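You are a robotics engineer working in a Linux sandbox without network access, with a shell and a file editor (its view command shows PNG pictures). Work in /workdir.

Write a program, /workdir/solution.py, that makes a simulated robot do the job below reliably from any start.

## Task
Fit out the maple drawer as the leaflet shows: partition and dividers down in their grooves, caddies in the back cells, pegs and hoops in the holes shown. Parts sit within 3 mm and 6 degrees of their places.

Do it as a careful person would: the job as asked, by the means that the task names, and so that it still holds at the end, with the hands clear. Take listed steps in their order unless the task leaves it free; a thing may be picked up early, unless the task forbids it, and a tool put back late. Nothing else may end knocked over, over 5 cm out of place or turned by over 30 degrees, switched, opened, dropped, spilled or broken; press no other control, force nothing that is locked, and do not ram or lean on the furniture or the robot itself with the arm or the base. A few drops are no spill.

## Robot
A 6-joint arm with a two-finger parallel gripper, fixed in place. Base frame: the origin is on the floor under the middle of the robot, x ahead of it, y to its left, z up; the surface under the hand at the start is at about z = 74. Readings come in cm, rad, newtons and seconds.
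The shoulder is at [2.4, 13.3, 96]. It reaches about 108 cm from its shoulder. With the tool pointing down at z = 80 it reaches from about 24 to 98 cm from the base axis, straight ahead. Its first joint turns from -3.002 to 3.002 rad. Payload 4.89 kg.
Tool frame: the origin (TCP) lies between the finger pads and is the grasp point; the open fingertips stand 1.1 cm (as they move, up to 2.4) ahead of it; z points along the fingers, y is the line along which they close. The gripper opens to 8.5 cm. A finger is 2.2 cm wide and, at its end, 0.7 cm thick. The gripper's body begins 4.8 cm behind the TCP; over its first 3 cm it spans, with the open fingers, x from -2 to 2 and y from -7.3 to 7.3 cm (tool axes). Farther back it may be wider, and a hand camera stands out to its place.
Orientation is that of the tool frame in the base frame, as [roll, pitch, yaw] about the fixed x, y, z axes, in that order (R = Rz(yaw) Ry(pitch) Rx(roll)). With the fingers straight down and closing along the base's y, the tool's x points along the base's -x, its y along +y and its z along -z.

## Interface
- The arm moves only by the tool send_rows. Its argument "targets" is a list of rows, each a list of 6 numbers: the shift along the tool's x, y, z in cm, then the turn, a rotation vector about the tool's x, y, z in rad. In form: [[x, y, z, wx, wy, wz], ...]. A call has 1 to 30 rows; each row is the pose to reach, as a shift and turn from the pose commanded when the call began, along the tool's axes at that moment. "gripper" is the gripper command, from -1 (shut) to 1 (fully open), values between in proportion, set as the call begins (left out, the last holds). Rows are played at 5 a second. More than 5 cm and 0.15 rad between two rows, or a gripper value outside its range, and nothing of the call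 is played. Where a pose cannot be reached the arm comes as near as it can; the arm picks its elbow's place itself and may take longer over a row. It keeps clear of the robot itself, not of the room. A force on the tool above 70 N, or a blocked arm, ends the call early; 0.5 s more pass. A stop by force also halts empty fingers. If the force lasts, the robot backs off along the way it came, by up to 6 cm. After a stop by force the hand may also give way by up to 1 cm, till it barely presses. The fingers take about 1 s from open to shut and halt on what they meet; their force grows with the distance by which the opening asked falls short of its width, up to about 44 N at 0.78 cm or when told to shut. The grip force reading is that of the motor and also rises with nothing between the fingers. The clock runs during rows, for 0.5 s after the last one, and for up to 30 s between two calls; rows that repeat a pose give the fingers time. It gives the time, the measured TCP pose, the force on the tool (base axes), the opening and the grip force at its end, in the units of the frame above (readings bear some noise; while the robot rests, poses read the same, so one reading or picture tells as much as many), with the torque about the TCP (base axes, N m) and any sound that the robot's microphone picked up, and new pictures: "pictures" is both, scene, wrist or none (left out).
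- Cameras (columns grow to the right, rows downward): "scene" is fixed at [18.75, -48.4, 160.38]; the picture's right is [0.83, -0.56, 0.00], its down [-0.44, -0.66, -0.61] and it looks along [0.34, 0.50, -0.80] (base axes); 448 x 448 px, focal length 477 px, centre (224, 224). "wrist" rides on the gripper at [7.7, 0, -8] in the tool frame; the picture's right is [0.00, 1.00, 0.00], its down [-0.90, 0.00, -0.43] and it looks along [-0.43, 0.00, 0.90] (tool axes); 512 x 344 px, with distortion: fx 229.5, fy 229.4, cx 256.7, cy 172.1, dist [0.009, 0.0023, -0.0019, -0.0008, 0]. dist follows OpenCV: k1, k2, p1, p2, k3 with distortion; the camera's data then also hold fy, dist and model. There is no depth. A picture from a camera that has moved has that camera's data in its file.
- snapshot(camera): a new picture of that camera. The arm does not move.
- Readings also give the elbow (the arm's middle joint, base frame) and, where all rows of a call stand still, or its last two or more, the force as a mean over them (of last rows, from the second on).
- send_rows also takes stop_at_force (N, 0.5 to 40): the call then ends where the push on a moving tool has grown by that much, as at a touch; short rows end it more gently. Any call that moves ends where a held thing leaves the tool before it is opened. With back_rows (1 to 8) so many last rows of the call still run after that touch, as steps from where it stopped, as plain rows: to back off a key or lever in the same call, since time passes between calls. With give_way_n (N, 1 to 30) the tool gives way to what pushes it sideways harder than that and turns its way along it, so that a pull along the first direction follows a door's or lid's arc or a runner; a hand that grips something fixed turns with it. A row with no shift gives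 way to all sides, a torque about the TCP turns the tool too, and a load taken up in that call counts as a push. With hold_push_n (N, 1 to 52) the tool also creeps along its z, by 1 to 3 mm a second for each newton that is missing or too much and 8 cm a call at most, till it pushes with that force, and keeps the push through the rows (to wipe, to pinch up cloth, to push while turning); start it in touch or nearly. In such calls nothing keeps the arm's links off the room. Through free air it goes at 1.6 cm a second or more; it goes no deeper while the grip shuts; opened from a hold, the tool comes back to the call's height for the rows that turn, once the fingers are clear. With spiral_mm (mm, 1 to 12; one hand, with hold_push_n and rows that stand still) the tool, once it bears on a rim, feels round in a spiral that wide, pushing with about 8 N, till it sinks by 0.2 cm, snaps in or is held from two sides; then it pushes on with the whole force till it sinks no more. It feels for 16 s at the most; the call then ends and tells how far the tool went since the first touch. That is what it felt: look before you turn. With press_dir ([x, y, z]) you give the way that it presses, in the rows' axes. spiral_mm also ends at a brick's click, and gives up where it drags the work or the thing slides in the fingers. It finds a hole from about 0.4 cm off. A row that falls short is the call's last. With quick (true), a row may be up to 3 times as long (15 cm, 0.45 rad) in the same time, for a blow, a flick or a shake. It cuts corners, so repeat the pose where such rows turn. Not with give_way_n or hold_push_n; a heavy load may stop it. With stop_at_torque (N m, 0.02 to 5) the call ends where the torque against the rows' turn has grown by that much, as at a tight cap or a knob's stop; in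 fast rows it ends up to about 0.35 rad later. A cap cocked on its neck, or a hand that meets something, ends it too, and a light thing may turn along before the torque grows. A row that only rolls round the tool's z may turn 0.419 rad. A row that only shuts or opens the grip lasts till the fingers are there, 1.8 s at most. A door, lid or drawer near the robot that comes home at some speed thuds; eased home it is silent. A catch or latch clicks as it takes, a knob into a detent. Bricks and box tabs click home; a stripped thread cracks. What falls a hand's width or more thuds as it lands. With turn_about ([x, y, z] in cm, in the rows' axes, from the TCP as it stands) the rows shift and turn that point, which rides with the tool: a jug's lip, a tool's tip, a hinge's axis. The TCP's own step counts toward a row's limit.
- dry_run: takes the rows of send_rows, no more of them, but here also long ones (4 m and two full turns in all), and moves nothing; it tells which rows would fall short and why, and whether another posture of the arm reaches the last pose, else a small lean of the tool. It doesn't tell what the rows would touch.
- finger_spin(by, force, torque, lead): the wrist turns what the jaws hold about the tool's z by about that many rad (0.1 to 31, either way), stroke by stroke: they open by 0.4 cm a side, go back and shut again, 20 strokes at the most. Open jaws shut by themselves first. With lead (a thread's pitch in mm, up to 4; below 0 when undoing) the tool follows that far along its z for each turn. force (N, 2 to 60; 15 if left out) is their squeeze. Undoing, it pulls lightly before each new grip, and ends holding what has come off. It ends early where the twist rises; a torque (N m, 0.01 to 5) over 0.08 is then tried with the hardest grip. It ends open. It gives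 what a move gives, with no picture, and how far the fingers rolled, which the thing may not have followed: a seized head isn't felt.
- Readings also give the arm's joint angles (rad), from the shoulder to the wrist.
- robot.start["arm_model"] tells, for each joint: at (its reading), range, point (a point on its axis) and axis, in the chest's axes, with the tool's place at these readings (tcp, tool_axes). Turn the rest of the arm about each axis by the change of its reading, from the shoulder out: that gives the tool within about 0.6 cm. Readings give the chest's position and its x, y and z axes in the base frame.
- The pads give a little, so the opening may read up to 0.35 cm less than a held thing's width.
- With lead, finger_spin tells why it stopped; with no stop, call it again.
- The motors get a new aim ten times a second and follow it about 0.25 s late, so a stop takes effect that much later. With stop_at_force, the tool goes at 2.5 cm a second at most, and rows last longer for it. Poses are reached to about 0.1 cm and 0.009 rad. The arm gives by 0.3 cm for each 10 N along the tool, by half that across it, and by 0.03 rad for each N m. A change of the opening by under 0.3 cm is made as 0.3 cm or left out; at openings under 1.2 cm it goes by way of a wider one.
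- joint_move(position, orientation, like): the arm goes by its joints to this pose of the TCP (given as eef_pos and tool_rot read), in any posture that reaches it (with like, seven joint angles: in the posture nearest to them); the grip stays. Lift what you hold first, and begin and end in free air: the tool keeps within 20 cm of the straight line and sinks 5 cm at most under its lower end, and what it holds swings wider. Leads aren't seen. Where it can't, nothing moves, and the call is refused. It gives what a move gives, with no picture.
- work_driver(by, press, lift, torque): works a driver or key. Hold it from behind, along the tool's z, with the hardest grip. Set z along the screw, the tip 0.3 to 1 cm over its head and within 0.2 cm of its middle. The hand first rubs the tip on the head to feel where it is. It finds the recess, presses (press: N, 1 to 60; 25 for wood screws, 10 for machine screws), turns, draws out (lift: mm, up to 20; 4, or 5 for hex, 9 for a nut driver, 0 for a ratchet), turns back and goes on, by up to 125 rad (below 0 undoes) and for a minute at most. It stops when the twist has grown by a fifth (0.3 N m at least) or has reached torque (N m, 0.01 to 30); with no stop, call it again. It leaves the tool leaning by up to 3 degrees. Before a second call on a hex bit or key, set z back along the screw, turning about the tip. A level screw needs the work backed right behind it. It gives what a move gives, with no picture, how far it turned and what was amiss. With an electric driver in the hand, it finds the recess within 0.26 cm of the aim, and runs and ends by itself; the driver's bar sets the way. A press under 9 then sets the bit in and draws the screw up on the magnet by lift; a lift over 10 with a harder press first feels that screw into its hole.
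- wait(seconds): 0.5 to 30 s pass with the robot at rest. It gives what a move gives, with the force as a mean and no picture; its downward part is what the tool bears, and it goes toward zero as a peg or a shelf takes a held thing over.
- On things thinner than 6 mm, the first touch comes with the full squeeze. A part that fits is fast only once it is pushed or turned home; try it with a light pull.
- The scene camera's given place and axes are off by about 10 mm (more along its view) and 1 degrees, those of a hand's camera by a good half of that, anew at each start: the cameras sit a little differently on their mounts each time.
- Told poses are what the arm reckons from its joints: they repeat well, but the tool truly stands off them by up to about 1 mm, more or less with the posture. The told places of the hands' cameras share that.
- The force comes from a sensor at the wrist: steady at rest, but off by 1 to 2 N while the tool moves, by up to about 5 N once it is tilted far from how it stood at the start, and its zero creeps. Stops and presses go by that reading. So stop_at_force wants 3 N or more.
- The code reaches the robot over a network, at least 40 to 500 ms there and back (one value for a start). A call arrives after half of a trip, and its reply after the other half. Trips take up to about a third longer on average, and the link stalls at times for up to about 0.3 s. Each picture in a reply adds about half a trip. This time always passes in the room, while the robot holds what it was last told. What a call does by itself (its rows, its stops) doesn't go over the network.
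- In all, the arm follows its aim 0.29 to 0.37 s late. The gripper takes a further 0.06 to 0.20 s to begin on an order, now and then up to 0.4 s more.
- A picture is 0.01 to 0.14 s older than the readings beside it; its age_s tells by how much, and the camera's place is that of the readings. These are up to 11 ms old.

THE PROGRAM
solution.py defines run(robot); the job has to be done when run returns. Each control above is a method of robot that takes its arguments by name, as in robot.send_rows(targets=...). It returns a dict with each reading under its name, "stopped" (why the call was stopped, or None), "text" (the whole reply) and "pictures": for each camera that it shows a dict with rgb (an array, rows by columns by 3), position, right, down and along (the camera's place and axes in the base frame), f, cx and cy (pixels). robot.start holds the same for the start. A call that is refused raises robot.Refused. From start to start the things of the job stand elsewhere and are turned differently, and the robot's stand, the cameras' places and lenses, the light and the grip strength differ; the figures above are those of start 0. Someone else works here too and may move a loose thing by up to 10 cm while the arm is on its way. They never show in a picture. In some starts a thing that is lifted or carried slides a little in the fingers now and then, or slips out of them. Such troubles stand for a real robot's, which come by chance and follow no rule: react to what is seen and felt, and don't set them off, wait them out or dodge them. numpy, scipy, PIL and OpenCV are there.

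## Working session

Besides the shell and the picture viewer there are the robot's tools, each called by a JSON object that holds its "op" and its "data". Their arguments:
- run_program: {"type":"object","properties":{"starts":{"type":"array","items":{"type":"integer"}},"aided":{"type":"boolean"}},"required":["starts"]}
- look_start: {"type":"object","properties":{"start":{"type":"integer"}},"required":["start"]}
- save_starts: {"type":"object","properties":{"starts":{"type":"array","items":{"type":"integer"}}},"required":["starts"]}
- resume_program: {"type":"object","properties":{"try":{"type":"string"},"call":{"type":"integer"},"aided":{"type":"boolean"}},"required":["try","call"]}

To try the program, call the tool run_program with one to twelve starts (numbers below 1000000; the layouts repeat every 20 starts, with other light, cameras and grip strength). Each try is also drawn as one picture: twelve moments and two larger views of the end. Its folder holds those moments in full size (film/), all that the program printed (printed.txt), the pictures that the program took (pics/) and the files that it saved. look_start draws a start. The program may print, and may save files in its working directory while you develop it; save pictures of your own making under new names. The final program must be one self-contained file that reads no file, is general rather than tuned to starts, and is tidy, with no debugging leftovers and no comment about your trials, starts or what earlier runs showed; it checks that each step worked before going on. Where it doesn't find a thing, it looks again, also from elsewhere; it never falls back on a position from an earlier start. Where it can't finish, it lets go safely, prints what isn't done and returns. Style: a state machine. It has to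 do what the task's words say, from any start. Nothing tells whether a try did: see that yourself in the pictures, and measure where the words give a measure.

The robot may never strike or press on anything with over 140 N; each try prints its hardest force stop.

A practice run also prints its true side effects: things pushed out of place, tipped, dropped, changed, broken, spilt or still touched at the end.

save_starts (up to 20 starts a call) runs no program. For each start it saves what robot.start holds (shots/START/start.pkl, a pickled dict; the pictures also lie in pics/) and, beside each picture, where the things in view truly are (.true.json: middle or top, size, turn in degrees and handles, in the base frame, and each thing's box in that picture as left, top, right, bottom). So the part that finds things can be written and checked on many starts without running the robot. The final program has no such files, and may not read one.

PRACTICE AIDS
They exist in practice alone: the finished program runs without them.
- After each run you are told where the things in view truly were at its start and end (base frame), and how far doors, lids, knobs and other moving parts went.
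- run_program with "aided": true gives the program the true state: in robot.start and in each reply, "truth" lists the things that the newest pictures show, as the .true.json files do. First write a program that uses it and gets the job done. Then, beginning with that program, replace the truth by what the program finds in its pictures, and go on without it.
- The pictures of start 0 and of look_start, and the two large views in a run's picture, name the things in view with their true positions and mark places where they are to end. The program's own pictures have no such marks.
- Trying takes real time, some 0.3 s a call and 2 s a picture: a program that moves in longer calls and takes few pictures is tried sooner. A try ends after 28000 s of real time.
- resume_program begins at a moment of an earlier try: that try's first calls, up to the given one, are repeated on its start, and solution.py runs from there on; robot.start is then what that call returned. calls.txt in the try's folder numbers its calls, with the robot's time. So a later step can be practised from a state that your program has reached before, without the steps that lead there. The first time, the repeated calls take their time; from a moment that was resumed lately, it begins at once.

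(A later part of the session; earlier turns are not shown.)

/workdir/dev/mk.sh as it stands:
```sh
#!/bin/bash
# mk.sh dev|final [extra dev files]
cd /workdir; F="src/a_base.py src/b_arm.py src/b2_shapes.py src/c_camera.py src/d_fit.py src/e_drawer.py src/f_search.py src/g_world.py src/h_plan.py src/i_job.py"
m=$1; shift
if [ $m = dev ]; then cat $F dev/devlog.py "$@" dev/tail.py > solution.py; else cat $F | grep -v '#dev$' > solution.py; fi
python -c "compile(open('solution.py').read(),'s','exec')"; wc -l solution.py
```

```bash
cd /workdir; cat src/g_world.py
```

```text
# ------------------------------------------------------------------------------ the parts and their places

Grip = collections.namedtuple("Grip", "tool width cost")
Slot = collections.namedtuple("Slot", "kind pose name")
X, Y, Z = np.eye(3)
BOTH_WAYS = [Frame(), level(0, 0, 0, np.pi)]
WIRE = 0.6


def grips(point, closing, width, depths, swings, shifts=(0.0,), approach=-Z, cost=0.0):
    """Tool poses in a part's frame: the fingertips pass the point by a depth, swung about the closing line."""
    found = []
    for depth, swing, shift, side in itertools.product(depths, mirrored(*swings) + [0], shifts, (1, -1)):
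        y, z = side * closing, turn(swing * closing) @ approach
        x = cross(y, z)
        place = point + shift * cross(y, approach) + (depth - tip_reach(width)) * z
        found.append(Grip(Frame(place, np.c_[x, y, z]), width,
                          cost + abs(swing) + 1.5 * (depths[0] - depth) + 0.3 * abs(shift - shifts[0])))
    return found


def board_grips(thickness, shift):
    return grips([0, 0, -1.0], Y, thickness, (1.4, 0.5), (0.35, 0.7), (shift, -2.2, 2.2, -6.8, 6.8))


def board_rescues(shape):
    """Grips for a fallen board: across its height from either face, and by its faces at any edge."""
    (length, thickness, height), found = np.round(shape.size, 1), []
    shifts = [0, *mirrored(2.2, 6.8, length / 2 - 2)]
    for side in (-1, 1):
        found += grips(shape.middle + side * (0.4 - thickness / 2) * -Y, Z, height, (0.25, 0.05, -0.15, -0.35),
                       (0.2, 0.35, 0.5), shifts, -side * Y, 1.0)
        found += grips(shape.middle + side * (height / 2 - 1) * Z, Y, thickness, (1.4, 0.5), (0.35, 0.7, 1.0),
                       shifts, -side * Z, 1.0)
        found += grips(shape.middle + side * (length / 2 - 1) * X, Y, thickness, (1.4,), (0.35, 0.7),
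                       mirrored(1.2), -side * X, 1.0)
    return found


def hoop_grips(rolls):
    return [grip for roll in rolls for grip in grips([0, 0, 0], turn(roll * X) @ Y, 1.43, (1.35, 0.6), (0.3, 0.6),
                                                     approach=turn(roll * X) @ -Z, cost=abs(roll))]


def body_grips(point, closing, width, depths, approaches, shifts=(0.0,)):
    return [grip for approach in approaches
            for grip in grips(point, closing, width, depths, (0.25, 0.5), shifts, approach, 1.0)]


class Kind:
    """A sort of thing.

    colour: its mean and spread beside the table's; rise: how high over the table it rests as supplied;
    holds: grips for putting it in; rescues: further grips for a fallen one; turns: the ways round it fits;
    lies: the ways it can be laid down; entry: how far over its goal it meets its place;
    play: the yaw that its place allows; wobble: its roll in the fingers.
    """

    def __init__(self, shape, colour, rise=0.0, holds=(), rescues=(), turns=BOTH_WAYS, lies=QUARTER_TURNS[1:3],
                 entry=6.1, play=0.0035, wobble=0.001):
        self.shape, self.colour, self.turns, self.lies = shape, colour, turns, lies
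        self.entry, self.play, self.wobble = entry, play, wobble
        self.stances = [(np.eye(3), rise)] + [(QUARTER_TURNS[3], 0.06)] * (shape is PEG)
        self.grips = sorted(holds, key=lambda grip: grip.cost)
        self.all_grips = sorted([*holds, *rescues], key=lambda grip: grip.cost)
        self.sames = turns if shape is PEG else [Frame()]

    def squared(self, pose):
        """A round thing that leans is taken to be turned about its own z so that its y is level."""
        if self.shape is not PEG or abs(pose.R[2, 2]) > 0.99:
            return pose
        return pose @ level(0, 0, 0, np.arctan2(-pose.R[2, 1], -pose.R[2, 0]))

    def rested(self, pose):
        """The nearest pose in which the thing rests."""
        pose = self.squared(pose)
        axes, rise = max(self.stances, key=lambda stance: stance[0][2] @ pose.R[2])
        x, y, _ = pose(self.shape.middle)
        return level(x, y, TABLE_Z + rise, Frame(R=pose.R @ axes.T).yaw) @ self.shape.lying(axes)


PARTITIONS = Kind(PARTITION, ((0.43, -0.16, -0.7), (0.07, 0.12, 0.45)), 0.8, board_grips(1.2, 0),
                  board_rescues(PARTITION), [Frame()])
LONGS = Kind(LONG_DIVIDER, ((0.36, -0.16, -0.1), (0.08, 0.09, 0.45)), 0.8, board_grips(0.8, 0),
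             board_rescues(LONG_DIVIDER))
CROSSES = Kind(CROSS_DIVIDER, ((0.58, -0.31, -0.42), (0.08, 0.11, 0.4)), 0.8, board_grips(0.8, 1.3),
               board_rescues(CROSS_DIVIDER))
CADDIES = Kind(CADDY, ((0.14, 0.1, -0.6), (0.055, 0.06, 0.55)), 0.0,
               grips([0, 0, -0.9], Y, 1.2, (1.1, 0.5), (0.3, 0.6, 0.85))
               + grips([0, 0, -0.9], X, 3.4, (0.9, 0.5), (0.3, 0.6, 0.85), cost=2.0),
               body_grips([0, 0, -0.9], Y, 1.2, (0.9, 0), (X, -X))
               + body_grips([0, 0, -0.9], X, 3.4, (1.0, 0.4), (Y, -Y))
               + body_grips([0, 0, -5.5], X, 5.26, (0.5, -0.7), (Z, Y, -Y))
               + body_grips([0, 0, -5.5], Y, 7.26, (0.3, -0.6), (Z, X, -X))
               + [grip for side in (-1, 1) for point, closing, width, approach, shifts in (
                   ([0, 3.5 * side, -5.5], X, 5.26, Y, [0]), ([0, 3.5 * side, -5.5], Z, 3.8, Y, [0]),
                   ([2.5 * side, 0, -5.5], Z, 3.8, X, mirrored(1.9)))
                  for grip in body_grips(point, closing, width, (1.5, 0.7), [-side * approach], shifts)],
               lies=QUARTER_TURNS[:5], play=0.02)
HOOPS = Kind(HOOP, ((0.19, 0.1, -0.43), (0.045, 0.055, 0.33)), 0.6,
             hoop_grips((0, -0.3, 0.3, -0.6, 0.6, -0.9, 0.9))
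             + [grip for side in (-1, 1) for grip in grips([6.45 * side, 0, -2.6], X, WIRE, (0.7, 0.3, 0.05, -0.2),
                                                           (0.4, 0.7, 0.85, 0.95, 1.05, 1.15), cost=3.0)],
             hoop_grips(mirrored(1.2, 1.57, 1.9, 2.3, 2.7, 3.1))
             + [grip for side, z in itertools.product((-6.45, 6.45), (-3, -5.4))
                for grip in body_grips([side, 0, z], X, WIRE, (1.0, 0.5), (Y, -Y))]
             + [grip for x in (-4.2, 4.2) for grip in body_grips([x, 0, 0], Z, WIRE, (1.0, 0.5), (Y, -Y))],
             entry=0.9, play=0.007, wobble=0.01)
PEGS = Kind(PEG, ((0.44, -0.17, -0.62), (0.08, 0.1, 0.35)), 0.0,
            grips([0, 0, -1.3], Y, 1.97, (0.8,), (0.25, 0.5))
            + grips([0, 0, -2.0], Y, 1.97, (0.6, 0.35, 0.15), (0.5, 0.8, 0.95, 1.1, 1.25), cost=0.5)
            + grips([0, 0, -1.0], Y, 1.97, (0.5, 0.2), (0.25, 0.5), cost=2.5),
            body_grips([0, 0, -3.5], Y, 1.97, (0.8, 0.45), [X], (0, *mirrored(1.5, 2.7)))
            + body_grips([0, 0, -5.5], Y, 1.97, (0.8,), [Z])
            + [grip for skew, roll in itertools.product((0, *mirrored(0.11, 0.22)), (0, 0.13))
               for grip in grips(PEG.middle, turn(roll * Z) @ turn(skew * X) @ Z, 7.25, (0.7, 0.45), (),
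                                 (0, *mirrored(0.3, 0.6)), turn(roll * Z) @ X, 3.0 + 5 * abs(skew))],
            [level(0, 0, 0, yaw) for yaw in np.arange(24) * np.pi / 12], QUARTER_TURNS[::3], entry=0.9, play=1.0)
FIXTURES = [Kind(LEAFLET, ((0.19, 0.06, 0.3), (0.06, 0.06, 0.28))),
            Kind(HOOP_BOARD, ((0.23, -0.14, 0.38), (0.04, 0.05, 0.2)))]
BOARDS = [PARTITIONS, LONGS, CROSSES]

# The leaflet's steps in their order, in the drawer's frame.
SLOTS = ([Slot(PARTITIONS, level(0, 9.645, 5.0), "partition")]
         + [Slot(LONGS, level(0, y, 4.6), "long divider") for y in (16.5, 22.905)]
         + [Slot(CROSSES, level(x, 19.73, 4.6, np.pi / 2), "cross divider") for x in (4.4, -4.4)]
         + [Slot(CADDIES, level(8.65, y, 6.4, np.pi / 2), "caddy") for y in (13.17, 19.7, 26.17)]
         + [Slot(HOOPS, level(x, 0, 7.25, np.pi / 2), "hoop") for x in (10, 6, 2)]
         + [Slot(PEGS, level(x, y, 6.6), "peg") for x in (-2, -10) for y in (6.45, -2.15)])
# Flat tops of the drawer's walls.
RIMS = [level(0, -9.7, RIM), level(0, 29.8, RIM), level(13.26, 10, RIM, np.pi / 2)]
STOCK = collections.Counter(FIXTURES + [slot.kind for slot in SLOTS])


class Part:
    """A thing that has been found. One that lies askew keeps its pictures, as one alone does not place it."""

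    def __init__(self, kind, pose, views=()):
        self.kind, self.shape, self.pose, self.views, self.slot = kind, kind.shape, pose, list(views), None

    @property
    def askew(self):
        return bool(self.views)

    @property
    def middle(self):
        return self.pose(self.shape.middle)


# ------------------------------------------------------------------------------ what is known of the table

SEEN = 0.48
# The least edge support and colour share for a thing to be worth another look, and to count as found.
# The second pair is for fallen things, whose faces may be lit differently.
LIKELY, PLAIN = [(0.36, 0.5), (0.55, -0.3)], [(SEEN, 0.05), (0.66, -0.25)]
RESTING = np.array([0.5, 0.5, 0.03, 0.003, 0.003, 0.1])
ASKEW = np.array([0.5, 0.5, 0.5, 0.1, 0.1, 0.1])
SEATED = np.array([0.2, 0.06, 0.1, 0.002, 0.002, 0.003])
# Ways a part can slip in the fingers: how much less likely that is than a slide downward, its spread along the
# tool's x and z and about its y, and the shifts, slides and swings to start from.
SLIPS = [(0.03, (0.1, 0.02, 0.003), (-0.6, -0.3, 0.3, 0.6), [0], [0]),
         (0.0, (0.1, 0.15, 0.003), [0], np.arange(0.3, 2.5, 0.2), [0]),
         (0.08, (0.3, 0.4, 0.05), [0], np.arange(-0.5, 2.1, 0.5), np.arange(-0.4, 0.41, 0.1))]


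def along(axes, spread):
    """A spread of shifts and turns, given along other axes."""
    return np.sqrt(np.reshape(spread, (2, 3)) ** 2 @ axes ** 2).ravel()


def nearest(poses, pose):
    """The one of the poses that is most like a given one."""
    return max(poses, key=lambda other: np.sum(other.R * pose.R) - 0.1 * norm(other.p - pose.p))


def solid_of(things):
    return sum((shape.solid.placed(pose) for shape, pose in things), Solid())


class Obstacles:
    """The table and the things on it."""

    def __init__(self, things, floor=TABLE_Z):
        self.solid, self.floor = solid_of(things), floor
        self.skin = np.concatenate([pose(shape.skin) for shape, pose in things] + [np.zeros((1, 3))])

    def gap(self, shape, pose):
        """About how far a shape at this pose stays from everything."""
        points, skin = pose(shape.skin), pose.local(self.skin)
        skin = skin[(np.abs(skin - shape.middle) < shape.size / 2 + 1.5).all(1)]
        low = points[points[:, 2] < TABLE_Z + 11]
        near = self.solid.near(pose(shape.middle), norm(shape.size) / 2)
        return min(shape.solid.distance(skin).min(initial=9), near.distance(low).min(initial=9),
                   points[:, 2].min() - self.floor)

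    @staticmethod
    def cells(points):
        return tuple(np.clip(points[:, :2] + 100.5, 0, 259).astype(int).T)

    def heights(self):
        heights = np.full((260, 260), TABLE_Z, np.float32)
        np.maximum.at(heights, self.cells(self.skin), self.skin[:, 2])
        return ndimage.maximum_filter(heights, 5)

    def rise(self, points):
        """How far these points have to go up to be over everything."""
        return (self.heights[self.cells(points)] - points[:, 2]).max()


class World:
    """The things found so far.

    lost: places where missing things may be, the latest last; berths: where the boards and hoops stood at first.
    Since a part was last put down, failures: the places and widths of the grips tried on fallen parts;
    blocked: the poses that the tool did not get to for something in its way.
    """

    def __init__(self):
        self.lens, self.drawer, self.table, self.rack = Lens(), None, None, None
        self.parts, self.lost, self.berths, self.failures, self.blocked = [], [], [], [], []

    def things(self, without=None):
        things = [(DRAWER, self.drawer), (RACK, self.rack)]
        things += [(part.shape, part.pose) for part in self.parts if part is not without]
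        return [(shape, pose) for shape, pose in things if pose]

    def screen(self, without=None):
        return solid_of(self.things(without))

    def missing(self, kind):
        return STOCK[kind] - sum(part.kind is kind for part in self.parts)

    def empty_slots(self):
        return [slot for slot in SLOTS if all(part.slot is not slot for part in self.parts)]

    def next_slot(self, part):
        return part.slot or next(slot for slot in self.empty_slots() if slot.kind is part.kind)

    def in_drawer(self, part):
        return (np.abs(self.drawer.local(part.middle) - DRAWER.middle) < DRAWER.size / 2)[:2].all()

    def without(self, parts):
        other = copy.copy(self)
        other.parts = [part for part in self.parts if part not in parts]
        return other

    def goals(self, slot):
        return [self.drawer @ slot.pose @ way for way in slot.kind.turns]

    def seated(self, pose, slot):
        """Whether a pose is that of a slot. A peg is told by its middle, as its two ends look much alike."""
        goal = nearest(self.goals(slot), pose)
        if slot.kind is PEGS:
            return norm(pose(PEG.middle) - goal(PEG.middle)) < 0.55 and abs(pose.R[2, 2]) > 0.996
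        return norm(pose.p - goal.p) < 0.35 and norm(goal.step_to(pose)[3:]) < 0.08

    def seat(self, part, slot):
        part.slot, part.pose, part.views = slot, nearest(self.goals(slot), part.pose), []

    def forget(self, part):
        self.parts.remove(part)
        self.suspect(part.middle)

    def suspect(self, point):
        self.lost = [other for other in self.lost if norm((other - point)[:2]) > 8] + [point]

    def track_drawer(self, views):
        """Follow the drawer, and the parts in it; False if the pictures show that it is not where it was."""
        screen = solid_of(self.things()[1:])
        pose = fit_edges(views, DRAWER, self.drawer, [0.5, 0.5, 0, 0, 0, 0.03], (6, 3, 2), screen)
        matches = [match_holes(view, pose, 0.25) for view in views]
        hits, by_holes = edge_hits(views, DRAWER, pose, screen), sum(len(match.holes) for match in matches) >= 8
        log("   drawer edges", self.drawer.step_to(pose)[[0, 1, 5]] * [1, 1, 1000], "sup %.2f n %d" % (edge_support(views, DRAWER, pose, screen), len(hits)), [len(m.holes) for m in matches], pose.step_to(fit_holes(matches, pose))[[0, 1, 5]] * [1, 1, 1000] if by_holes else "")  #dev
        if len(hits) > 40 and hits.mean() < (0.4 if by_holes or len(views) == 1 else 0.62):
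            return False
        if by_holes or len(hits) > 40:
            self.move_drawer(fit_holes(matches, pose) if by_holes else pose)
        return True

    def move_drawer(self, pose):
        for part in self.parts:
            if part.slot:
                part.pose = pose @ self.drawer.inverse() @ part.pose
        self.drawer = pose

    def find_drawer(self, views):
        pose = best_drawer(views, [pose for view in views for pose, _ in grid_guesses(view)])
        if pose:
            self.move_drawer(pose)
        return bool(pose) and self.track_drawer(views)

    def track(self, part, views, earlier=(), least=0.42):
        """Follow a part in new pictures, with the help of earlier ones; False if they show that it has gone."""
        screen = self.screen(part)
        spread = ASKEW if part.askew else along(part.pose.R, RESTING)
        pose = fit_edges([*(part.views or earlier), *views], part.shape, part.pose, spread, (7, 4, 2), screen)
        hits, colour = edge_hits(views, part.shape, pose, screen), colour_share(views, part.kind, pose, screen)
        log("   track", nm(part), "sup %.2f col %.2f n %d" % (hits.sum() / max(len(hits), 1), colour, len(hits)), "step", pose.p - part.pose.p, "%.3f" % norm(part.pose.step_to(pose)[3:]), "err", terr(part, pose))  #dev
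        if len(hits) < 35:
            return True
        if hits.mean() < least - 0.1 * (colour > 0.5):
            return False
        part.pose = part.kind.squared(pose)
        if part.askew:
            part.views = (part.views + views)[-6:]
            self.brought_to_rest(part)
        return True

    def fit_seated(self, part, slot, views):
        return fit_edges(views, part.shape, nearest(self.goals(slot), part.pose), SEATED, (5, 3, 2), self.screen(part))

    def sits(self, part, slot, views):
        """Whether the pictures show a part in a slot. Several of them also tell whether it is all the way down."""
        screen, pose = self.screen(part), self.fit_seated(part, slot, views)
        support, colour = edge_support(views, part.shape, pose, screen), colour_share(views, part.kind, pose, screen)
        log("   sits", nm(part), "sup %.2f col %.2f" % (support, colour), (self.drawer @ slot.pose).local(pose.p))  #dev
        if len(views) > 1:
            other = fit_edges(views, part.shape, pose.raised(0.5), ASKEW, (5, 3, 2), screen)
            log("     or", "sup %.2f" % edge_support(views, part.shape, other, screen), pose.step_to(other))  #dev
            if not self.seated(other, slot) and edge_support(views, part.shape, other, screen) > support + 0.15:
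                return False
        return support > 0.33 and colour > -0.85

    def in_sight(self, part, views):
        return len(edge_hits(views, part.shape, part.pose, self.screen(part))) > 60

    def confirm(self, part, views):
        if not self.in_sight(part, views):
            return True
        return self.sits(part, part.slot, views) if part.slot else self.track(part, views)

    def update(self, views, around=None, lenient=False):
        """Check what the pictures should show and look for what is missing; only around a point if one is given.

        Fallen things are looked for only near where they went missing, since other things may look like them.
        """
        if not self.track_drawer(views):
            self.find_drawer(views)
        near = [part for part in self.parts
                if around is None or part.shape.solid.distance(part.pose.local(around))[0] < 20]
        for part in [part for part in near if not self.confirm(part, views)]:
            self.forget(part)
        for kind in (3 if around is None else 2) * list(STOCK):
            if self.missing(kind):
                self.find(kind, views, around, False)
            self.find_rack()
        for point, kind in itertools.product(self.lost[-2:] if around is None else [around], STOCK):
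            if self.missing(kind) and kind not in FIXTURES and self.lost:
                self.find(kind, views, point, True, lenient)
        for slot in self.empty_slots():
            part = Part(slot.kind, self.goals(slot)[0])
            if self.missing(slot.kind) and self.in_sight(part, views) and self.sits(part, slot, views):
                self.seat(part, slot)
                self.parts.append(part)

    def find_rack(self):
        """The rack is told by the five boards that stand in it."""
        boards = [part for part in self.parts if part.kind in BOARDS and not part.slot]
        if not self.rack and len(boards) == 5:
            yaw = np.angle(np.sum([np.exp(2j * part.pose.yaw) for part in boards])) / 2
            self.rack = level(*np.mean([part.middle[:2] for part in boards], 0), TABLE_Z, yaw)
            self.berths += [(part.shape, self.rack @ level(0, 4.2 * round(self.rack.local(part.middle)[1] / 4.2), 0.8))
                            for part in boards]

    def supported(self, part):
        """Whether a part is over the table and rests on it or on other things."""
        return self.table.holds(part.middle) and abs(Obstacles(self.things()).gap(part.shape, part.pose)) < 0.9

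    def find(self, kind, views, around, askew, lenient=False):
        """Add the missing things of a kind that the pictures show, the plainest first; if lenient, likely ones too."""
        search = Search([Clues(view, self.things()) for view in views], kind, askew)
        cloud = self.table.cloud(around, np.inf if kind in FIXTURES else 112)
        found = list(filter(None, (self.polished(search, views, pose) for pose in search.candidates(cloud))))
        while found and self.missing(kind):
            screen = self.screen()
            found = [part for part in found if np.mean(screen.distance(part.pose(kind.shape.probes[0])) < 0) < 0.15
                     and (kind in FIXTURES or self.supported(part))]
            merits = np.reshape([(edge_support(views, kind.shape, part.pose, screen),
                                  colour_share(views, kind, part.pose, screen)) for part in found], (-1, 2))
            log("  find", nm(Part(kind, None)), askew, *["%.2f,%.2f/%.1f" % (*m, norm(terr(p, p.pose))) + "*" * int(p.askew) for m, p in sorted(zip(merits, found), key=lambda e: -e[0] @ [1, .4])[:4]])  #dev
            likely, plain = (merits @ [1, 0.4] * (merits[:, None] > least[:1 + askew]).all(2).any(1)
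                             for least in (LIKELY, LIKELY if lenient else PLAIN))
            if not plain.any():
                if askew and likely.any():
                    self.suspect(found[likely.argmax()].middle)
                return
            part = found.pop(plain.argmax())
            slots = [slot for slot in self.empty_slots() if slot.kind is kind and self.seated(part.pose, slot)]
            if slots:
                self.seat(part, slots[0])
            self.parts.append(part)

    def polished(self, search, views, pose):
        """A guess as a part, fitted to the edges and turned the right way round."""
        kind, shape, screen = search.kind, search.shape, self.screen()

        def fitted(start, spread, reaches=(3, 2)):
            return fit_edges(views, shape, start, spread, reaches, screen)

        def evidence(other):
            return (edge_hits(views, shape, other, screen) - 0.4).sum() + 2 * other.R[2, 2]

        pose = fitted(pose, ASKEW if search.fallen else along(pose.R, RESTING))
        if edge_support(views, shape, pose, screen) < 0.7 * SEEN:
            return None
        pose = max((fitted(pose @ shape.turned(axes), ASKEW) for axes in HALF_TURNS), key=evidence)
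        for _ in range(3 * search.fallen):
            steps = RANDOM.normal(size=(4, 6)) * np.r_[0.4, 0.4, 0.4, 0.7 / shape.radii]
            starts = [(pose @ shape.turned(turn(step[3:]))).shifted(step[:3]) for step in steps]
            pose = max([pose] + [fitted(start, 2 * ASKEW, (7, 4, 3, 2)) for start in starts], key=evidence)
        return self.brought_to_rest(Part(kind, kind.squared(pose), views))

    def brought_to_rest(self, part):
        """Take a part that seems askew to rest as usual, if its pictures bear that out nearly as well."""
        screen, pose = self.screen(part), part.kind.rested(part.pose)
        pose = fit_edges(part.views, part.shape, pose, along(pose.R, RESTING), (3, 2), screen)
        loose, resting = (edge_support(part.views, part.shape, other, screen) for other in (part.pose, pose))
        if resting > loose - 0.1:
            part.pose, part.views = pose, []
        return part

    def track_swivel(self, part, view):
        """Follow a hoop that may have turned about the wire or the sleeve that the fingers hold."""
        pads, screen = part.pose.local(view.tool(2 * Z)), self.screen(part)
        line, axis, _ = min(HOOP.rods, key=lambda rod: norm(rod[0] - pads).min())
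        swivel, spread = 0.05 * np.r_[cross(line[0], axis), axis], [0.1] * 3 + [0.01] * 3

        def fitted(sag):
            pose = fit_edges([view], HOOP, part.pose @ hinged(line[0], sag * axis), spread, (5, 3, 2), screen, swivel)
            return (edge_hits([view], HOOP, pose, screen) - 0.25).sum() - 8 * abs(sag), pose

        merit, pose = max(map(fitted, np.arange(-20, 21) * 0.06), key=lambda fit: fit[0])
        log("   swivel", part.pose.step_to(pose)[3:], "%.0f" % merit, "err", terr(part, pose))  #dev
        if merit > 5:
            part.pose = pose

    def track_held(self, part, view, loose):
        """Follow a part in the fingers, where it may have slid, and swung too if it is loose; False if not seen."""
        if loose and part.kind is HOOPS:
            self.track_swivel(part, view)
        hold, screen = view.tool.inverse() @ part.pose, self.screen(part)

        def fitted(shift, slide, swing, slack):
            start = (view.tool.nudged([shift, 0, 0, 0, swing, 0]) @ hold).raised(-slide)
            spread = along(hold.R, [slack[0], 0.15, slack[1], part.kind.wobble, slack[2], part.kind.wobble])
            pose = fit_edges([view], part.shape, start, spread, (5, 3, 2), screen)
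            crosswise = edge_hits([view], part.shape, pose, screen, 0.7)
            merit = edge_support([view], part.shape, pose, screen) + (crosswise.sum() + 0.8) / (len(crosswise) + 2)
            return merit / 2, pose

        best = firm = fitted(0, 0, 0, (0.15, 0.15, 0.03) if loose else (0.02, 0.02, 0.003))
        notes = [best]  #dev
        for doubt, slack, *starts in SLIPS[:2 + loose]:
            merit, pose = max((fitted(*start, slack) for start in itertools.product(*starts)), key=lambda fit: fit[0])
            notes.append((merit, pose))  #dev
            merit -= doubt + np.clip(0.16 * norm(pose(part.shape.foot) - firm[1](part.shape.foot)), 0.085, 0.24)
            if merit > best[0]:
                best = merit, pose
        log("   held", nm(part), *["%s%.2f %s" % ("*" * (p is best[1]), s, ((view.tool.inverse() @ p @ hold.inverse()).step_to(Frame()) * [-1, -1, -1, -1000, -1000, -1000])[[0, 1, 2, 4]]) for s, p in notes], "err", terr(part, best[1]))  #dev
        self.notes = notes  #dev
        if best[0] > 0.27:
            part.pose = best[1]
        return best[0] > 0.27
```

```bash
cd /workdir; cat src/b_arm.py; cat dev/drop.py dev/set_s.py dev/set_b.py dev/set_all.py dev/tail.py dev/devlog.py dev/ev.sh dev/lg.sh
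```

```text
# ------------------------------------------------------------------------------ the arm

JAW_WIDTHS = [0.0, 0.84, 1.71, 3.04, 4.25, 6.45, 8.53]
JAW_ORDERS = [-1.0, -0.8, -0.6, -0.3, 0.0, 0.5, 1.0]
CAMERA_ON_TOOL = np.array([7.7, 0.0, -8.0])
WRIST_TO_TCP, WRIST_LINK, SIDE_OFFSET, ARM_SPAN = 24.2, 10.0, 13.4, 81.6
ROLL_LIMIT = 3.05


def tip_reach(width):
    """How far the fingertips stand ahead of the TCP at this opening."""
    return 2.4 - 1.3 * (width / 8.5) ** 2.2


def tool_pose(reply):
    return Frame(reply["eef_pos"], Rotation.from_euler("xyz", reply["tool_rot"]).as_matrix())


class Arm:
    """Moves the tool through poses given in the base frame."""

    def __init__(self, robot):
        self.robot = robot
        self.shoulder = np.add(robot.start["chest position"], robot.start["arm_model"]["point"][0])
        self.read(robot.start)
        self.aim = self.pose

    def read(self, reply):
        self.reply = reply
        self.pose = tool_pose(reply)
        self.force = np.array(reply.get("mean force", reply["wrist_force"]), float)
        self.width = reply["width"]
        self.stopped = bool(reply["stopped"]) or any("out of reach" in key for key in reply)

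    def links(self, pose):
        """The wrist's middle, and the directions of its short link and of its offset to the side."""
        wrist = pose.p - WRIST_TO_TCP * pose.R[:, 2]
        x, y, _ = wrist - self.shoulder
        heading = np.arctan2(y, x) - np.arcsin(SIDE_OFFSET / max(np.hypot(x, y), 14.0))
        side = np.array([-np.sin(heading), np.cos(heading), 0.0])
        return wrist, unit(cross(side, pose.R[:, 2])), side

    def wrist_points(self, pose):
        wrist, link, side = self.links(pose)
        return wrist + np.cumsum([0 * link, WRIST_LINK * link, -SIDE_OFFSET * side], 0)

    def posture(self, pose):
        """The first joint's angle, the last joint's angle and the reach to spare at a pose."""
        wrist, link, side = self.links(pose)
        roll = np.arctan2(cross(link, pose.R[:, 0]) @ pose.R[:, 2], link @ pose.R[:, 0])
        span = norm(wrist + WRIST_LINK * link - SIDE_OFFSET * side - self.shoulder)
        return np.arctan2(-side[0], side[1]), roll, min(ARM_SPAN - span, span - 17.0)

    def reaches(self, pose, spare):
        _, roll, reach = self.posture(pose)
        return reach > spare and abs(roll) < ROLL_LIMIT - 0.1 * min(spare, 0.7)

    def drawn_in(self, pose):
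        """The pose, moved toward the shoulder as far as it takes to reach it."""
        inward = unit((self.shoulder - pose.p) * [1, 1, 0])
        poses = (pose.shifted(inward * way) for way in range(30))
        return next((other for other in poses if self.posture(other)[2] > 0.7), pose)

    def split(self, pose):
        """A pose as position, lean and a yaw counted the way the last joint can turn."""
        lean = unit(cross(-UP, pose.R[:, 2])) * angle(-UP, pose.R[:, 2])
        yaw = Frame(R=turn(-lean) @ pose.R @ DOWN).yaw
        heading, roll, _ = self.posture(pose)
        return np.r_[pose.p, lean, heading - roll + wrap(yaw - heading + roll)]

    def between(self, start, end, stride, swing):
        a, b = self.split(start), self.split(end)
        count = max(norm(b[:3] - a[:3]) / stride, (norm(b[3:6] - a[3:6]) + abs(b[6] - a[6])) / swing)
        count = max(1, int(np.ceil(count)))
        steps = [a + (b - a) * (k + 1) / count for k in range(count)]
        return [Frame(s[:3], turn(s[3:6]) @ spin(s[6]) @ DOWN) for s in steps]

    def play(self, poses, **options):
        """Send one call. Rows count from the robot's own aim, which is followed by where the tool comes to rest."""
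        rows = [[float(value) for value in self.aim.step_to(pose)] for pose in poses]
        self.read(self.robot.send_rows(targets=rows, **options))
        self.aim = self.pose if self.stopped or "hold_push_n" in options else poses[-1]
        if rows[-2:-1] == rows[-1:]:
            self.aim = self.aim.nudged(0.3 * self.aim.step_to(self.pose))
        return not self.stopped

    def move(self, *waypoints, stride=4.5, swing=0.13, rest=1, width=None, **options):
        """Go through the waypoints on straight lines; False if the arm was stopped on the way."""
        poses, start = [], self.aim
        for waypoint in waypoints:
            poses += self.between(start, waypoint, stride, swing)
            start = waypoint
        poses += [start] * rest
        if width is not None:
            options["gripper"] = float(np.interp(width, JAW_WIDTHS, JAW_ORDERS))
        while poses:
            count = 1
            while count < min(30, len(poses)) and norm(self.aim.step_to(poses[count])[3:]) < 2.0:
                count += 1
            batch, poses = poses[:count], poses[count:]
            if not self.play(batch, **options):
                return False
        return True

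    def feel(self, pose, force=5.0):
        """Go slowly toward a pose; False if something was touched first."""
        return self.move(pose, stride=0.5, stop_at_force=force)

    def jaws(self, width):
        return self.move(rest=3, width=width)

    def turned_as(self, pose, tolerances):
        return bool((np.abs(turn_vector(pose.R @ self.pose.R.T)) < tolerances).all())

    def settle(self, pose, tolerances):
        """Go to a pose till the tool's turn is right. The motors ignore tiny turns, so it swings in anew each time."""
        self.move(pose, stride=2.5, rest=2)
        for _ in range(3):
            if not self.stopped and not self.turned_as(pose, tolerances):
                self.move(pose @ Frame(R=turn(RANDOM.normal(size=3) * 0.012)), pose, rest=2)
        return not self.stopped


# ---- development only: let parts fall on the way, and go on with the next slot when stuck
DROP_RANDOM = np.random.default_rng()
DROPS = {int(DROP_RANDOM.choice(c)) for c in DROP_SETS}
ONLY = globals().get("ONLY")
_travel = Job.travel
def travel(self, end, width=None):
    n = SLOTS.index(self.slot) if self.slot else None
    if self.hold and n in DROPS and self.robot.tag == "carry" and self.arm.width > 1 * (self.part.kind is HOOPS):
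        DROPS.remove(n)
        a, b = self.planner.route(end, self.part)
        up, on = self.arm.between(self.arm.aim, a, 4.5, 0.13), self.arm.between(a, b, 4.5, 0.13)
        k = len(up) + (0 if DROP_RANDOM.uniform() < 0.25 else DROP_RANDOM.integers(1, len(on) + 2))
        rows = up + [a] + on + [b] * 4
        k = min(k, 26)
        self.arm.play(rows[:k])
        self.arm.play(rows[k:k + 2], gripper=float(np.interp(self.arm.width + 0.7, JAW_WIDTHS, JAW_ORDERS)))
        self.arm.jaws(0)
        log("   DROPPED", self.slot.name, self.arm.pose.p, k - len(up), len(on))
        return False
    return _travel(self, end, width)
Job.travel = travel
def skip(self, slot):
    ghost = Part(slot.kind, Frame([0, 0, -500])); ghost.slot = slot; ghost.ghost = True
    self.world.parts.append(ghost); STOCK[slot.kind] += 1
def run_on(self):
    state = self.survey
    while state:
        try:
            self.robot.tag = state.__name__; log("%6.1f" % self.arm.reply["clock"], state.__name__, self.slot.name if self.slot else "", self.arm.pose.p, "w", self.arm.width)
            first = state.__name__ == "survey"
            state = state()
            if first and ONLY:
                for n, slot in enumerate(SLOTS):
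                    if n not in ONLY: skip(self, slot)
        except Stuck as trouble:
            self.give_up(trouble)
            if not self.slot or not self.world.empty_slots(): return
            print("skipped", SLOTS.index(self.slot)); skip(self, self.slot)
            for part in self.world.parts:
                if part.kind is self.slot.kind and not part.slot and (part is self.part or part.askew): part.slot = Slot(part.kind, Frame([0, 0, -500]), ""); part.ghost = True
            state = self.choose
Job.run = run_on
_confirm = World.confirm
World.confirm = lambda self, part, views: hasattr(part, "ghost") or _confirm(self, part, views)
_count = Job.count
Job.count = lambda self, what, most: _count(self, what, 8 if what.startswith("find a ") else most)
DROP_SETS = [[5, 6, 7], [8, 9], [10], [11, 12], [13, 14]]
DROP_SETS = [[0], [1, 2], [3, 4]]
ONLY = [0, 1, 2, 3, 4]
DROP_SETS = [[0, 1, 2], [3, 4], [5, 6, 7], [8, 9, 10], [11, 12, 13, 14]]


# ---- development only
import pickle, time, traceback
class Recorder:
    def __init__(s, robot):
        s._r = robot; s.start = robot.start; s.Refused = robot.Refused; s.tag = ""; s.n = -1
        s.k = 0; s.f = open("calls0.pks", "wb"); s.put("start", {}, robot.start)
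    def put(s, name, kw, r):
        if s.f.tell() > 3e7: s.k += 1; s.f = open("calls%d.pks" % s.k, "wb")
        s.n += 1; pickle.dump((name, kw, r, s.tag), s.f); s.f.flush()
    def __getattr__(s, name):
        f = getattr(s._r, name)
        def call(**kw):
            try:
                r = f(**kw)
            except Exception as e:
                s.put(name, kw, {"refused": str(e)}); raise
            s.put(name, kw, r); return r
        return call
_run = run
def run(robot):
    try:
        _run(Recorder(robot))
    except Exception:
        print(traceback.format_exc()[-900:])


# ---- development only
np.set_printoptions(precision=2, suppress=True, linewidth=250)
LOG = None
TRUTH = {}
def log(*a):
    global LOG
    LOG = LOG or open("log.txt", "w")
    print(*a, file=LOG, flush=True)
def nm(part):
    return {PARTITIONS: "partition", LONGS: "long", CROSSES: "cross", CADDIES: "caddy", HOOPS: "hoop", PEGS: "peg", FIXTURES[0]: "leaflet", FIXTURES[1]: "board"}[part.kind]
def set_truth(reply):
    T = reply.get("truth", [])
    T = T["things"] if isinstance(T, dict) else T
    for t in T:
        TRUTH[(t["name"], tuple(t["centre"]))] = reply["clock"]
def terr(part, pose):
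    p = pose(part.shape.middle)
    c = [(np.array(k[1]), t) for k, t in TRUTH.items() if nm(part) in k[0]]
    return p - min(c, key=lambda e: norm(e[0] - p) - 0.01 * e[1])[0] if c else np.zeros(3)
#!/bin/bash
# ev.sh BATCH: unusual events per start
for d in /workdir/runs/$1_*; do echo "== $(basename $d)"; awk '/^ *[0-9]+\.[0-9] /{t=$1; st=$2; nm=$3; if(st=="search"||st=="shove"||st=="set_aside"||st=="straighten"||st=="reorient") printf "%d:%s(%s) ",t,st,nm} /LOSE/{printf "[LOSE in %s%s] ",st,($0~/left the tool/?" slip":"")} /GIVE UP/{printf "GIVEUP "} /DROPPED/{printf "DROP "} END{print ""}' $d/log.txt; done
#!/bin/bash
# lg.sh RUN t0 t1 [width]: log lines between two clock times
awk -v a=$2 -v b=$3 '/^ *[0-9]+\.[0-9] /{t=$1} t>=a&&t<=b' /workdir/runs/$1/log.txt | sed 's/  */ /g' | cut -c1-${4:-170}
```

```bash
cd /workdir; export OMP_NUM_THREADS=1 OPENBLAS_NUM_THREADS=1; cp -r src dev/src_022; dev/mk.sh final; awk 'length>120 {print FNR": "length": "$0}' solution.py; python -m pyflakes solution.py 2>&1 | head; cat dev/rp.py
```

```text
2096 solution.py
552: 121:         if min(top, left) < 0 or bottom > grey.shape[0] or right > grey.shape[1] or max(bottom - top, right - left) > 26:
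1463: 126:             return [slot @ pose for slot in slots for pose in upright if others.gap(shape, slot.raised(1.8) @ pose) > 0.7], []
1839: 121:         """Choose a part, and how to take it: one that has fallen into the drawer, or one for the leaflet's next step."""
python3.13: No module named pyflakes
from sim import *
lib.LOG=open('/dev/null','w')
def state(run,n,p,R_):
    W,P=wrld(run); W.berths+=[(HOOP,q.pose@Frame(HOOP.foot)) for q in W.parts if q.kind is HOOPS]; fill(W,n); slot=SLOTS[n]
    part=min([q for q in W.parts if q.kind is slot.kind and not q.slot],key=lambda q:norm(q.middle-W.drawer.p))
    part.pose=part.kind.squared(Frame(p,R_)); part.views=[1]; P.arm.aim=Frame(part.middle+22*UP,hand_axes(0.5))
    return W,P,part,slot
def lean(t): return '%.2f'%angle(t.R[:,2],-UP)
def where(W,part): return '%s %s'%(W.drawer.local(part.middle).round(1),part.pose.R[2].round(1))
def recover(W,P,main,slot,steps=14):
    out=[]; seen=0
    for step in range(steps):
        if W.seated(main.pose,W.next_slot(main)): return True,out+['seated']
        first=W.empty_slots()[0]
        k=main.kind if W.in_drawer(main) else first.kind; parts=[q for q in W.parts if q.kind is k and not q.slot]
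        pl=P.plan(parts)
        if not pl: return False,out+['NONE']
        part=pl.part; tag='' if part is main else '<%s>'%nm(part); sl=W.next_slot(part); seen+=part is main
        if isinstance(pl,Shove):
            w=(pl.end.p-pl.start.p)*[1,1,0]; w=w-1.2*unit(w)*(not pl.drags); w=w/2 if part.kind is PEGS and pl.drags else w
            for k in range(6): part.pose=fall(W,part,part.pose.shifted(w/6+0.05*UP),T=0.3)
            part.pose=part.kind.squared(part.pose); out.append('shove%s %s'%(w[:2].round(),where(W,part)))
        else:
            aside=pl.aside; hold=pl.grip.tool.inverse()
            c_,e=P.place(part,hold,pl.grip.width,aside or W.goals(sl)); part.pose=e@hold; P.arm.aim=e; part.slot=None if aside else sl; part.views=[]
            (part is main or aside) and out.append(tag+'%s w%.1f c%.1f %s>%s'%('aside' if aside else 'direct',pl.grip.width,pl.cost,lean(pl.pick),lean(e))+(' '+where(W,part) if aside else ''))
            if not aside and part is main: return True,out
            part.pose=part.kind.squared(part.pose)
        if seen>5: break
    return False,out+['LOOP']
if __name__=='__main__':
    S=pickle.load(open('cache/drops%s.pkl'%sys.argv[1],'rb')); sel=sys.argv[2]
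    idx=eval(sel,dict(S=S,range=range,len=len))
    for i in idx:
        W,P,part,slot=state(*S[i]); t=time.time(); w0=where(W,part); ok,out=recover(W,P,part,slot)
        print('ok ' if ok else 'BAD',i,S[i][0][-3:],S[i][1],nm(part),w0,'|',' | '.join(out),'t%.0f'%(time.time()-t),flush=True)
```

```bash
cd /workdir; cat src/a_base.py src/b2_shapes.py
```

```text
"""Fit out the maple drawer: partition, dividers, caddies, hoops and pegs.

Lengths are in cm, angles in rad, forces in N. The drawer's frame has its origin in the middle
of the hole grid on the pegboard's face, x from the front to the back and y toward the cells.
"""
import collections
import copy
import functools
import itertools

import cv2
import numpy as np
from scipy import ndimage
from scipy.optimize import least_squares
from scipy.spatial import cKDTree
from scipy.spatial.transform import Rotation

# ------------------------------------------------------------------------------ geometry

DOWN = np.diag([-1.0, 1.0, -1.0])
UP = np.array([0.0, 0.0, 1.0])
RANDOM = np.random.default_rng(1)


def turn(vector):
    return cv2.Rodrigues(np.array(vector, float))[0]


def turn_vector(matrix):
    return Rotation.from_matrix(matrix).as_rotvec()


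def spin(yaw):
    return turn([0, 0, yaw])


def wrap(yaw):
    return (yaw + np.pi) % (2 * np.pi) - np.pi


def norm(vector):
    return np.linalg.norm(vector, axis=-1)


def unit(vector):
    return vector / np.maximum(norm(vector), 1e-9)[..., None]


def cross(a, b):
    return np.array([a[1] * b[2] - a[2] * b[1], a[2] * b[0] - a[0] * b[2], a[0] * b[1] - a[1] * b[0]])


def angle(a, b):
    return np.arctan2(norm(cross(a, b)), a @ b)


class Frame:
    """A rigid pose. `a @ b` chains two poses and `a(points)` maps points out of the frame."""

    def __init__(self, p=(0, 0, 0), R=np.eye(3)):
        self.p, self.R = np.array(p, float), np.array(R, float)

    def __call__(self, points):
        return np.asarray(points, float) @ self.R.T + self.p

    def __matmul__(self, other):
        return Frame(self(other.p), self.R @ other.R)

    def inverse(self):
        return Frame(-self.p @ self.R, self.R.T)

    def local(self, points):
        return (np.asarray(points, float) - self.p) @ self.R

    def shifted(self, shift):
        return Frame(self.p + shift, self.R)

    def raised(self, rise):
        return self.shifted(rise * UP)

    def at_height(self, z):
        return self.raised(z - self.p[2])

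    def backed(self, way):
        return self.shifted(-way * self.R[:, 2])

    def nudged(self, step):
        """This pose after a shift and a turn (six numbers) along its own axes."""
        return self @ Frame(step[:3], turn(step[3:]))

    def step_to(self, other):
        return np.r_[self.local(other.p), turn_vector(self.R.T @ other.R)]

    @property
    def yaw(self):
        return np.arctan2(self.R[1, 0], self.R[0, 0])


def level(x, y, z, yaw=0.0):
    return Frame([x, y, z], spin(yaw))


def hinged(point, vector):
    """The pose that turns things about a point."""
    return Frame(point - turn(vector) @ point, turn(vector))


def hand_axes(yaw=0.0, pitch=0.0, roll=0.0):
    """Tool axes; at zero the fingers point down, with the camera on the side of the robot."""
    return spin(yaw) @ turn([0, pitch, 0]) @ turn([roll, 0, 0]) @ DOWN


# ------------------------------------------------------------------------------ shapes

def across(axis):
    """Two unit vectors at right angles to an axis and to each other."""
    first = unit(cross(axis, np.eye(3)[np.argmin(np.abs(axis))]))
    return first, cross(axis, first)


def spaced(start, end, gap, inset=0.0):
    """Points along a line, at most `gap` apart, that keep `inset` away from its ends."""
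    start, end = np.array(start, float), np.array(end, float)
    length = norm(end - start)
    inset = min(inset, 0.3 * length)
    count = int(np.ceil((length - 2 * inset) / gap)) + 1
    return start + np.linspace(inset, length - inset, max(count, 2))[:, None] * unit(end - start)


def scattered(points, count):
    """The indices of so many points that lie far apart."""
    chosen, gaps = [], norm(points - points.mean(0))
    for _ in range(count):
        chosen.append(gaps.argmax())
        gaps = np.minimum(gaps, norm(points - points[chosen[-1]]))
    return chosen


class Solid:
    """A union of convex pieces, each the common part of six slabs (normal, offset, half width)."""

    def __init__(self, slabs=np.zeros((0, 6, 5))):
        self.slabs = np.asarray(slabs, np.float32)

    def __add__(self, other):
        return Solid(np.concatenate([self.slabs, other.slabs]))

    def placed(self, pose):
        normals = self.slabs[..., :3] @ pose.R.T
        return Solid(np.dstack([normals, self.slabs[..., 3] + normals @ pose.p, self.slabs[..., 4]]))

    def heights(self, points):
        flat = np.reshape(points, (-1, 3)).astype(np.float32)
        normals = self.slabs[..., :3].transpose(1, 0, 2)
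        return normals @ flat.T - self.slabs[..., 3].T[..., None]

    def gaps(self, points):
        """A lower bound of each piece's distance to each point; negative inside."""
        return (np.abs(self.heights(points)) - self.slabs[..., 4].T[..., None]).max(0)

    def distance(self, points):
        return self.gaps(points).min(0, initial=99.0)

    def near(self, point, radius):
        return Solid(self.slabs[self.gaps(point)[:, 0] < radius])

    def first_hit(self, eye, points):
        """How far along the line from the eye to each point the solid is met; 1 is at the point."""
        start, hits = self.heights(eye), []
        for batch in np.array_split(points, 1 + len(points) * len(self.slabs) // 40000):
            slope = self.heights(batch) - start
            slope[np.abs(slope) < 1e-6] = 1e-6
            middle, half = -start / slope, (self.slabs[..., 4].T[..., None] - 0.03) / np.abs(slope)
            enter, leave = (middle - half).max(0), (middle + half).min(0)
            hits.append(np.where((enter < leave) & (enter > 0.03), enter, 9.0).min(0, initial=9.0))
        return np.concatenate(hits)


class Shape:
    """Boxes (low corner, high corner[, pose]) and rods (end, end, radius) that make one body.

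    gap: the spacing of points on its edges; core: how deep its colour is sure; pivot: the middle of its thick part;
    radii: about how far it reaches from each of its axes.
    """

    def __init__(self, boxes=(), rods=(), gap=0.45, core=0.2, pivot=None):
        self.core = core
        slabs, edges, skin, self.rods, self.corners = [], [], [], [], []
        for low, high, *pose in boxes:
            pose = pose[0] if pose else Frame()
            middle, half = pose(np.add(low, high) / 2), np.abs(np.subtract(high, low)) / 2
            slabs.append([[*n, n @ middle, h] for n, h in zip(pose.R.T, half)] * 2)
            self.corners.append(pose(list(itertools.product(*zip(low, high)))))
            for axis, signs in itertools.product(range(3), itertools.product((-1, 1), repeat=2)):
                along, first, second = np.roll(pose.R.T, -axis, 0)
                length, *sides = np.roll(half, -axis)
                first, second = first * signs[0], second * signs[1]
                corner = middle + first * sides[0] + second * sides[1]
                ends = corner - along * length, corner + along * length
                edges += [[point, along, first, second] for point in spaced(*ends, gap, 0.15)]
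            ticks = [np.linspace(a, b, 2 + int(abs(b - a) / 1.3)) for a, b in zip(low, high)]
            grid = np.stack(np.meshgrid(*ticks), -1).reshape(-1, 3)
            skin += list(pose(grid[((grid == low) | (grid == high)).any(1)]))
        for start, end, radius in rods:
            start, end = np.array(start, float), np.array(end, float)
            axis, middle = unit(end - start), (start + end) / 2
            first, second = across(axis)
            spokes = [first * np.cos(a) + second * np.sin(a) for a in np.arange(20) * np.pi / 10]
            slabs.append([[*axis, axis @ middle, norm(end - start) / 2]]
                         + [[*n, n @ middle, 0.97 * radius] for n in spokes[:10:2]])
            for centre, out in ((start, -axis), (end, axis)):
                edges += [[centre + radius * n, cross(axis, n), n, out] for n in spokes if radius > 0.5]
            skin += [p + radius * n for p in spaced(start, end, max(0.6, radius))
                     for n in spokes[::2 if radius > 0.5 else 5]]
            self.rods.append((spaced(start, end, gap, 0.2), axis, radius))
        self.solid = Solid(slabs)
        point, along, first, second = np.array(edges).transpose(1, 0, 2)
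        sharp = ((self.solid.distance(point + 0.06 * (first - second)) > 0)
                 & (self.solid.distance(point + 0.06 * (second - first)) > 0))
        self.edges = point[sharp], along[sharp]
        self.skin = np.array(skin)
        self.middle, self.size = (self.skin.min(0) + self.skin.max(0)) / 2, np.ptp(self.skin, axis=0)
        self.foot, self.pivot = self.middle - self.size[2] / 2 * UP, np.array(pivot or self.middle)
        self.radii = norm(self.size * (1 - np.eye(3))) / 3

    def turned(self, axes):
        """The pose that turns the shape about its pivot."""
        return Frame(self.pivot - axes @ self.pivot, axes)

    def lying(self, axes):
        """The pose with these axes that has the shape's middle over the origin and its lowest point at zero."""
        return Frame(-axes @ self.middle - ((self.skin - self.middle) @ axes[2]).min() * UP, axes)

    def probes(self):
        """A few points deeper in the shape than its core, and a few on its edges and wires with their directions."""
        random = np.random.default_rng(0)
        cloud = self.middle + self.size * random.uniform(-0.5, 0.5, (6000, 3))
        wires = [(line, np.tile(axis, (len(line), 1))) for line, axis, radius in self.rods if radius < 0.5]
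        points, directions = map(np.concatenate, zip(self.edges, *wires))
        chosen = scattered(points, 40)
        inner = cloud[self.solid.distance(cloud) < -self.core]
        return inner[scattered(inner, 20)], points[chosen], directions[chosen]

    def outline(self, eye):
        """Points on the edges and contours seen from the eye, and their directions."""
        points, directions = [self.edges[0]], [self.edges[1]]
        for line, axis, radius in self.rods:
            ray = cross(axis, cross(eye - line[0], axis))
            lean = min(radius / max(norm(ray), 1e-6), 1.0)
            for side in (-1, 1):
                points.append(line + radius * (side * np.sqrt(1 - lean ** 2) * cross(axis, unit(ray))
                                               + lean * unit(ray)))
                directions.append(np.tile(axis, (len(line), 1)))
        points, directions = np.concatenate(points), np.concatenate(directions)
        seen = self.solid.first_hit(eye, points) >= 1
        return points[seen], directions[seen]


def blocks(xs, ys, zs):
    """Boxes for all combinations of the spans (from, to, from, to, ...) along the three axes."""
    spans = [list(zip(cuts[::2], cuts[1::2])) for cuts in (xs, ys, zs)]
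    return [tuple(zip(*box)) for box in itertools.product(*spans)]


def mirrored(*cuts):
    return [-cut for cut in cuts[::-1]] + list(cuts)


def strut(start, end, half_x, half_width):
    """A box between two points (y, z) of the tool's closing plane."""
    (y0, z0), (y1, z1) = start, end
    pose = Frame([0, y0, z0], turn([np.arctan2(z1 - z0, y1 - y0), 0, 0]))
    return (-half_x, -0.3, -half_width), (half_x, np.hypot(y1 - y0, z1 - z0) + 0.3, half_width), pose


@functools.lru_cache(None)
def hand_shape(width):
    """The gripper, the camera and the wrist in the tool frame."""
    tip, half = tip_reach(width), width / 2
    boxes = [((7.0, -1.8, -12.0), (10.4, 1.8, -8.0)), ((3.0, -0.9, -13.5), (8.0, 0.9, -10.0)),
             ((-5.9, -2.0, -12.0), (-3.0, 2.0, -7.4)), ((-2.0, -3.7, -8.0), (2.0, 3.7, -4.8))]
    for side in (-1, 1):
        joint, knuckle = (side * (half + 2.5), tip - 5.1), (side * (5.5 + 0.085 * width), -6.3 - 0.28 * width)
        boxes += [((-1.1, side * half, tip - 3.8), (1.1, side * (half + 0.72), tip)),
                  strut((side * (half + 0.7), tip - 2.7), joint, 1.1, 0.55), strut(joint, knuckle, 1.4, 0.65),
                  strut((side * (half + 0.8), tip - 4.4), (side * 1.3, -7.7), 2.0, 0.7)]
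    return Shape(boxes, [((0, 0, -7.3), (0, 0, -19), 4.0), ((0, 0, -19), (0, 0, -29), 5.0)], gap=9.0)


# Each part's frame has its origin in the middle of its top or handle, z up.
PARTITION = Shape(blocks(mirrored(13), (-0.6, 0.2), (-6, 0)) + blocks(mirrored(3.93, 4.87, 13), (0.2, 0.6), (-6, 0)))
LONG_DIVIDER = Shape(blocks(mirrored(13), mirrored(0.4), (-5.6, -2.8))
                     + blocks(mirrored(3.93, 4.87, 13), mirrored(0.4), (-2.8, 0)))
CROSS_DIVIDER = Shape(blocks(mirrored(9.8), mirrored(0.4), (-2.8, 0))
                      + blocks(mirrored(2.73, 3.67, 9.8), mirrored(0.4), (-5.6, -2.8)))
CADDY = Shape(blocks(mirrored(2.63), mirrored(3.38, 3.63), (-7.4, -3.6))
              + blocks(mirrored(2.38, 2.63), mirrored(3.63), (-7.4, -3.6))
              + blocks(mirrored(2.63), mirrored(3.63), (-7.4, -7.1))
              + blocks(mirrored(2.35), mirrored(0.2), (-7.2, -1.75))
              + blocks(mirrored(1.7), mirrored(0.53), (-1.75, -0.05)), gap=0.35, core=0.06)
HOOP = Shape(rods=[((-2.2, 0, 0), (2.2, 0, 0), 0.73)] + [
    ((s * a[0], 0, a[1]), (s * b[0], 0, b[1]), radius) for s in (-1, 1) for a, b, radius in (
        ((2.2, 0), (5.2, 0), 0.23), ((5.2, 0), (6.08, -0.37), 0.23), ((6.08, -0.37), (6.45, -1.25), 0.23),
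        ((6.45, -1.25), (6.45, -6.97), 0.23), ((6.45, -6.97), (6.45, -7.22), 0.76),
        ((6.45, -7.22), (6.45, -8.12), 0.25))], gap=0.35, core=0.35, pivot=(0, 0, 0))
HOOP_PINS = np.array([(-6.45, 0, -8.12), (6.45, 0, -8.12)])
PEG = Shape(rods=[((0, 0, -0.25), (0, 0, -0.85), 0.8), ((0, 0, -0.65), (0, 0, -6.56), 0.98),
                  ((0, 0, -6.56), (0, 0, -7.5), 0.3)], gap=0.3, core=0.35, pivot=(0, 0, -3.4))

RIM = 5.08
DRAWER = Shape(blocks(mirrored(13.21), (-8.96, 29.75), (-2.2, -1)) + blocks(mirrored(12.51), (-8.96, 8.98), (-1, 0))
               + blocks(mirrored(14.01), (-10.45, -8.96, 29.75, 30.54), (-2.2, RIM))
               + blocks(mirrored(13.21, 14.01), (-8.96, 29.75), (-2.2, RIM))
               + blocks(mirrored(12.51, 13.21), (-8.96, 9.01, 10.28, 16.06, 16.94, 22.46, 23.34, 29.07), (-1, RIM))
               + blocks(mirrored(3.96, 4.83, 13.21), (29.07, 29.75), (-1, RIM))
               + blocks((-15.82, -14.01), (-11.39, 31.49), (-2.2, 6.22)), gap=0.8)
HOLES = np.array([(4.0 * (row - 2.5), 4.3 * (column - 1.5), 0) for row in range(6) for column in range(4)])
RACK = Shape(blocks(mirrored(8.5), mirrored(10.4), (0, 0.8))
             + blocks(mirrored(6.1, 7.9), mirrored(0.57, 3.63, 4.77, 7.83, 8.97, 10.4), (0.8, 2.3)), gap=0.8)
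HOOP_BOARD = Shape(blocks(mirrored(9.8), mirrored(9.8), (0, 1.5)), gap=0.8)
LEAFLET = Shape([((0, -21, 0), (0.2, 21, 30.3), Frame(R=turn([0, np.pi / 6, 0])))], gap=1.5, core=0.04)
```

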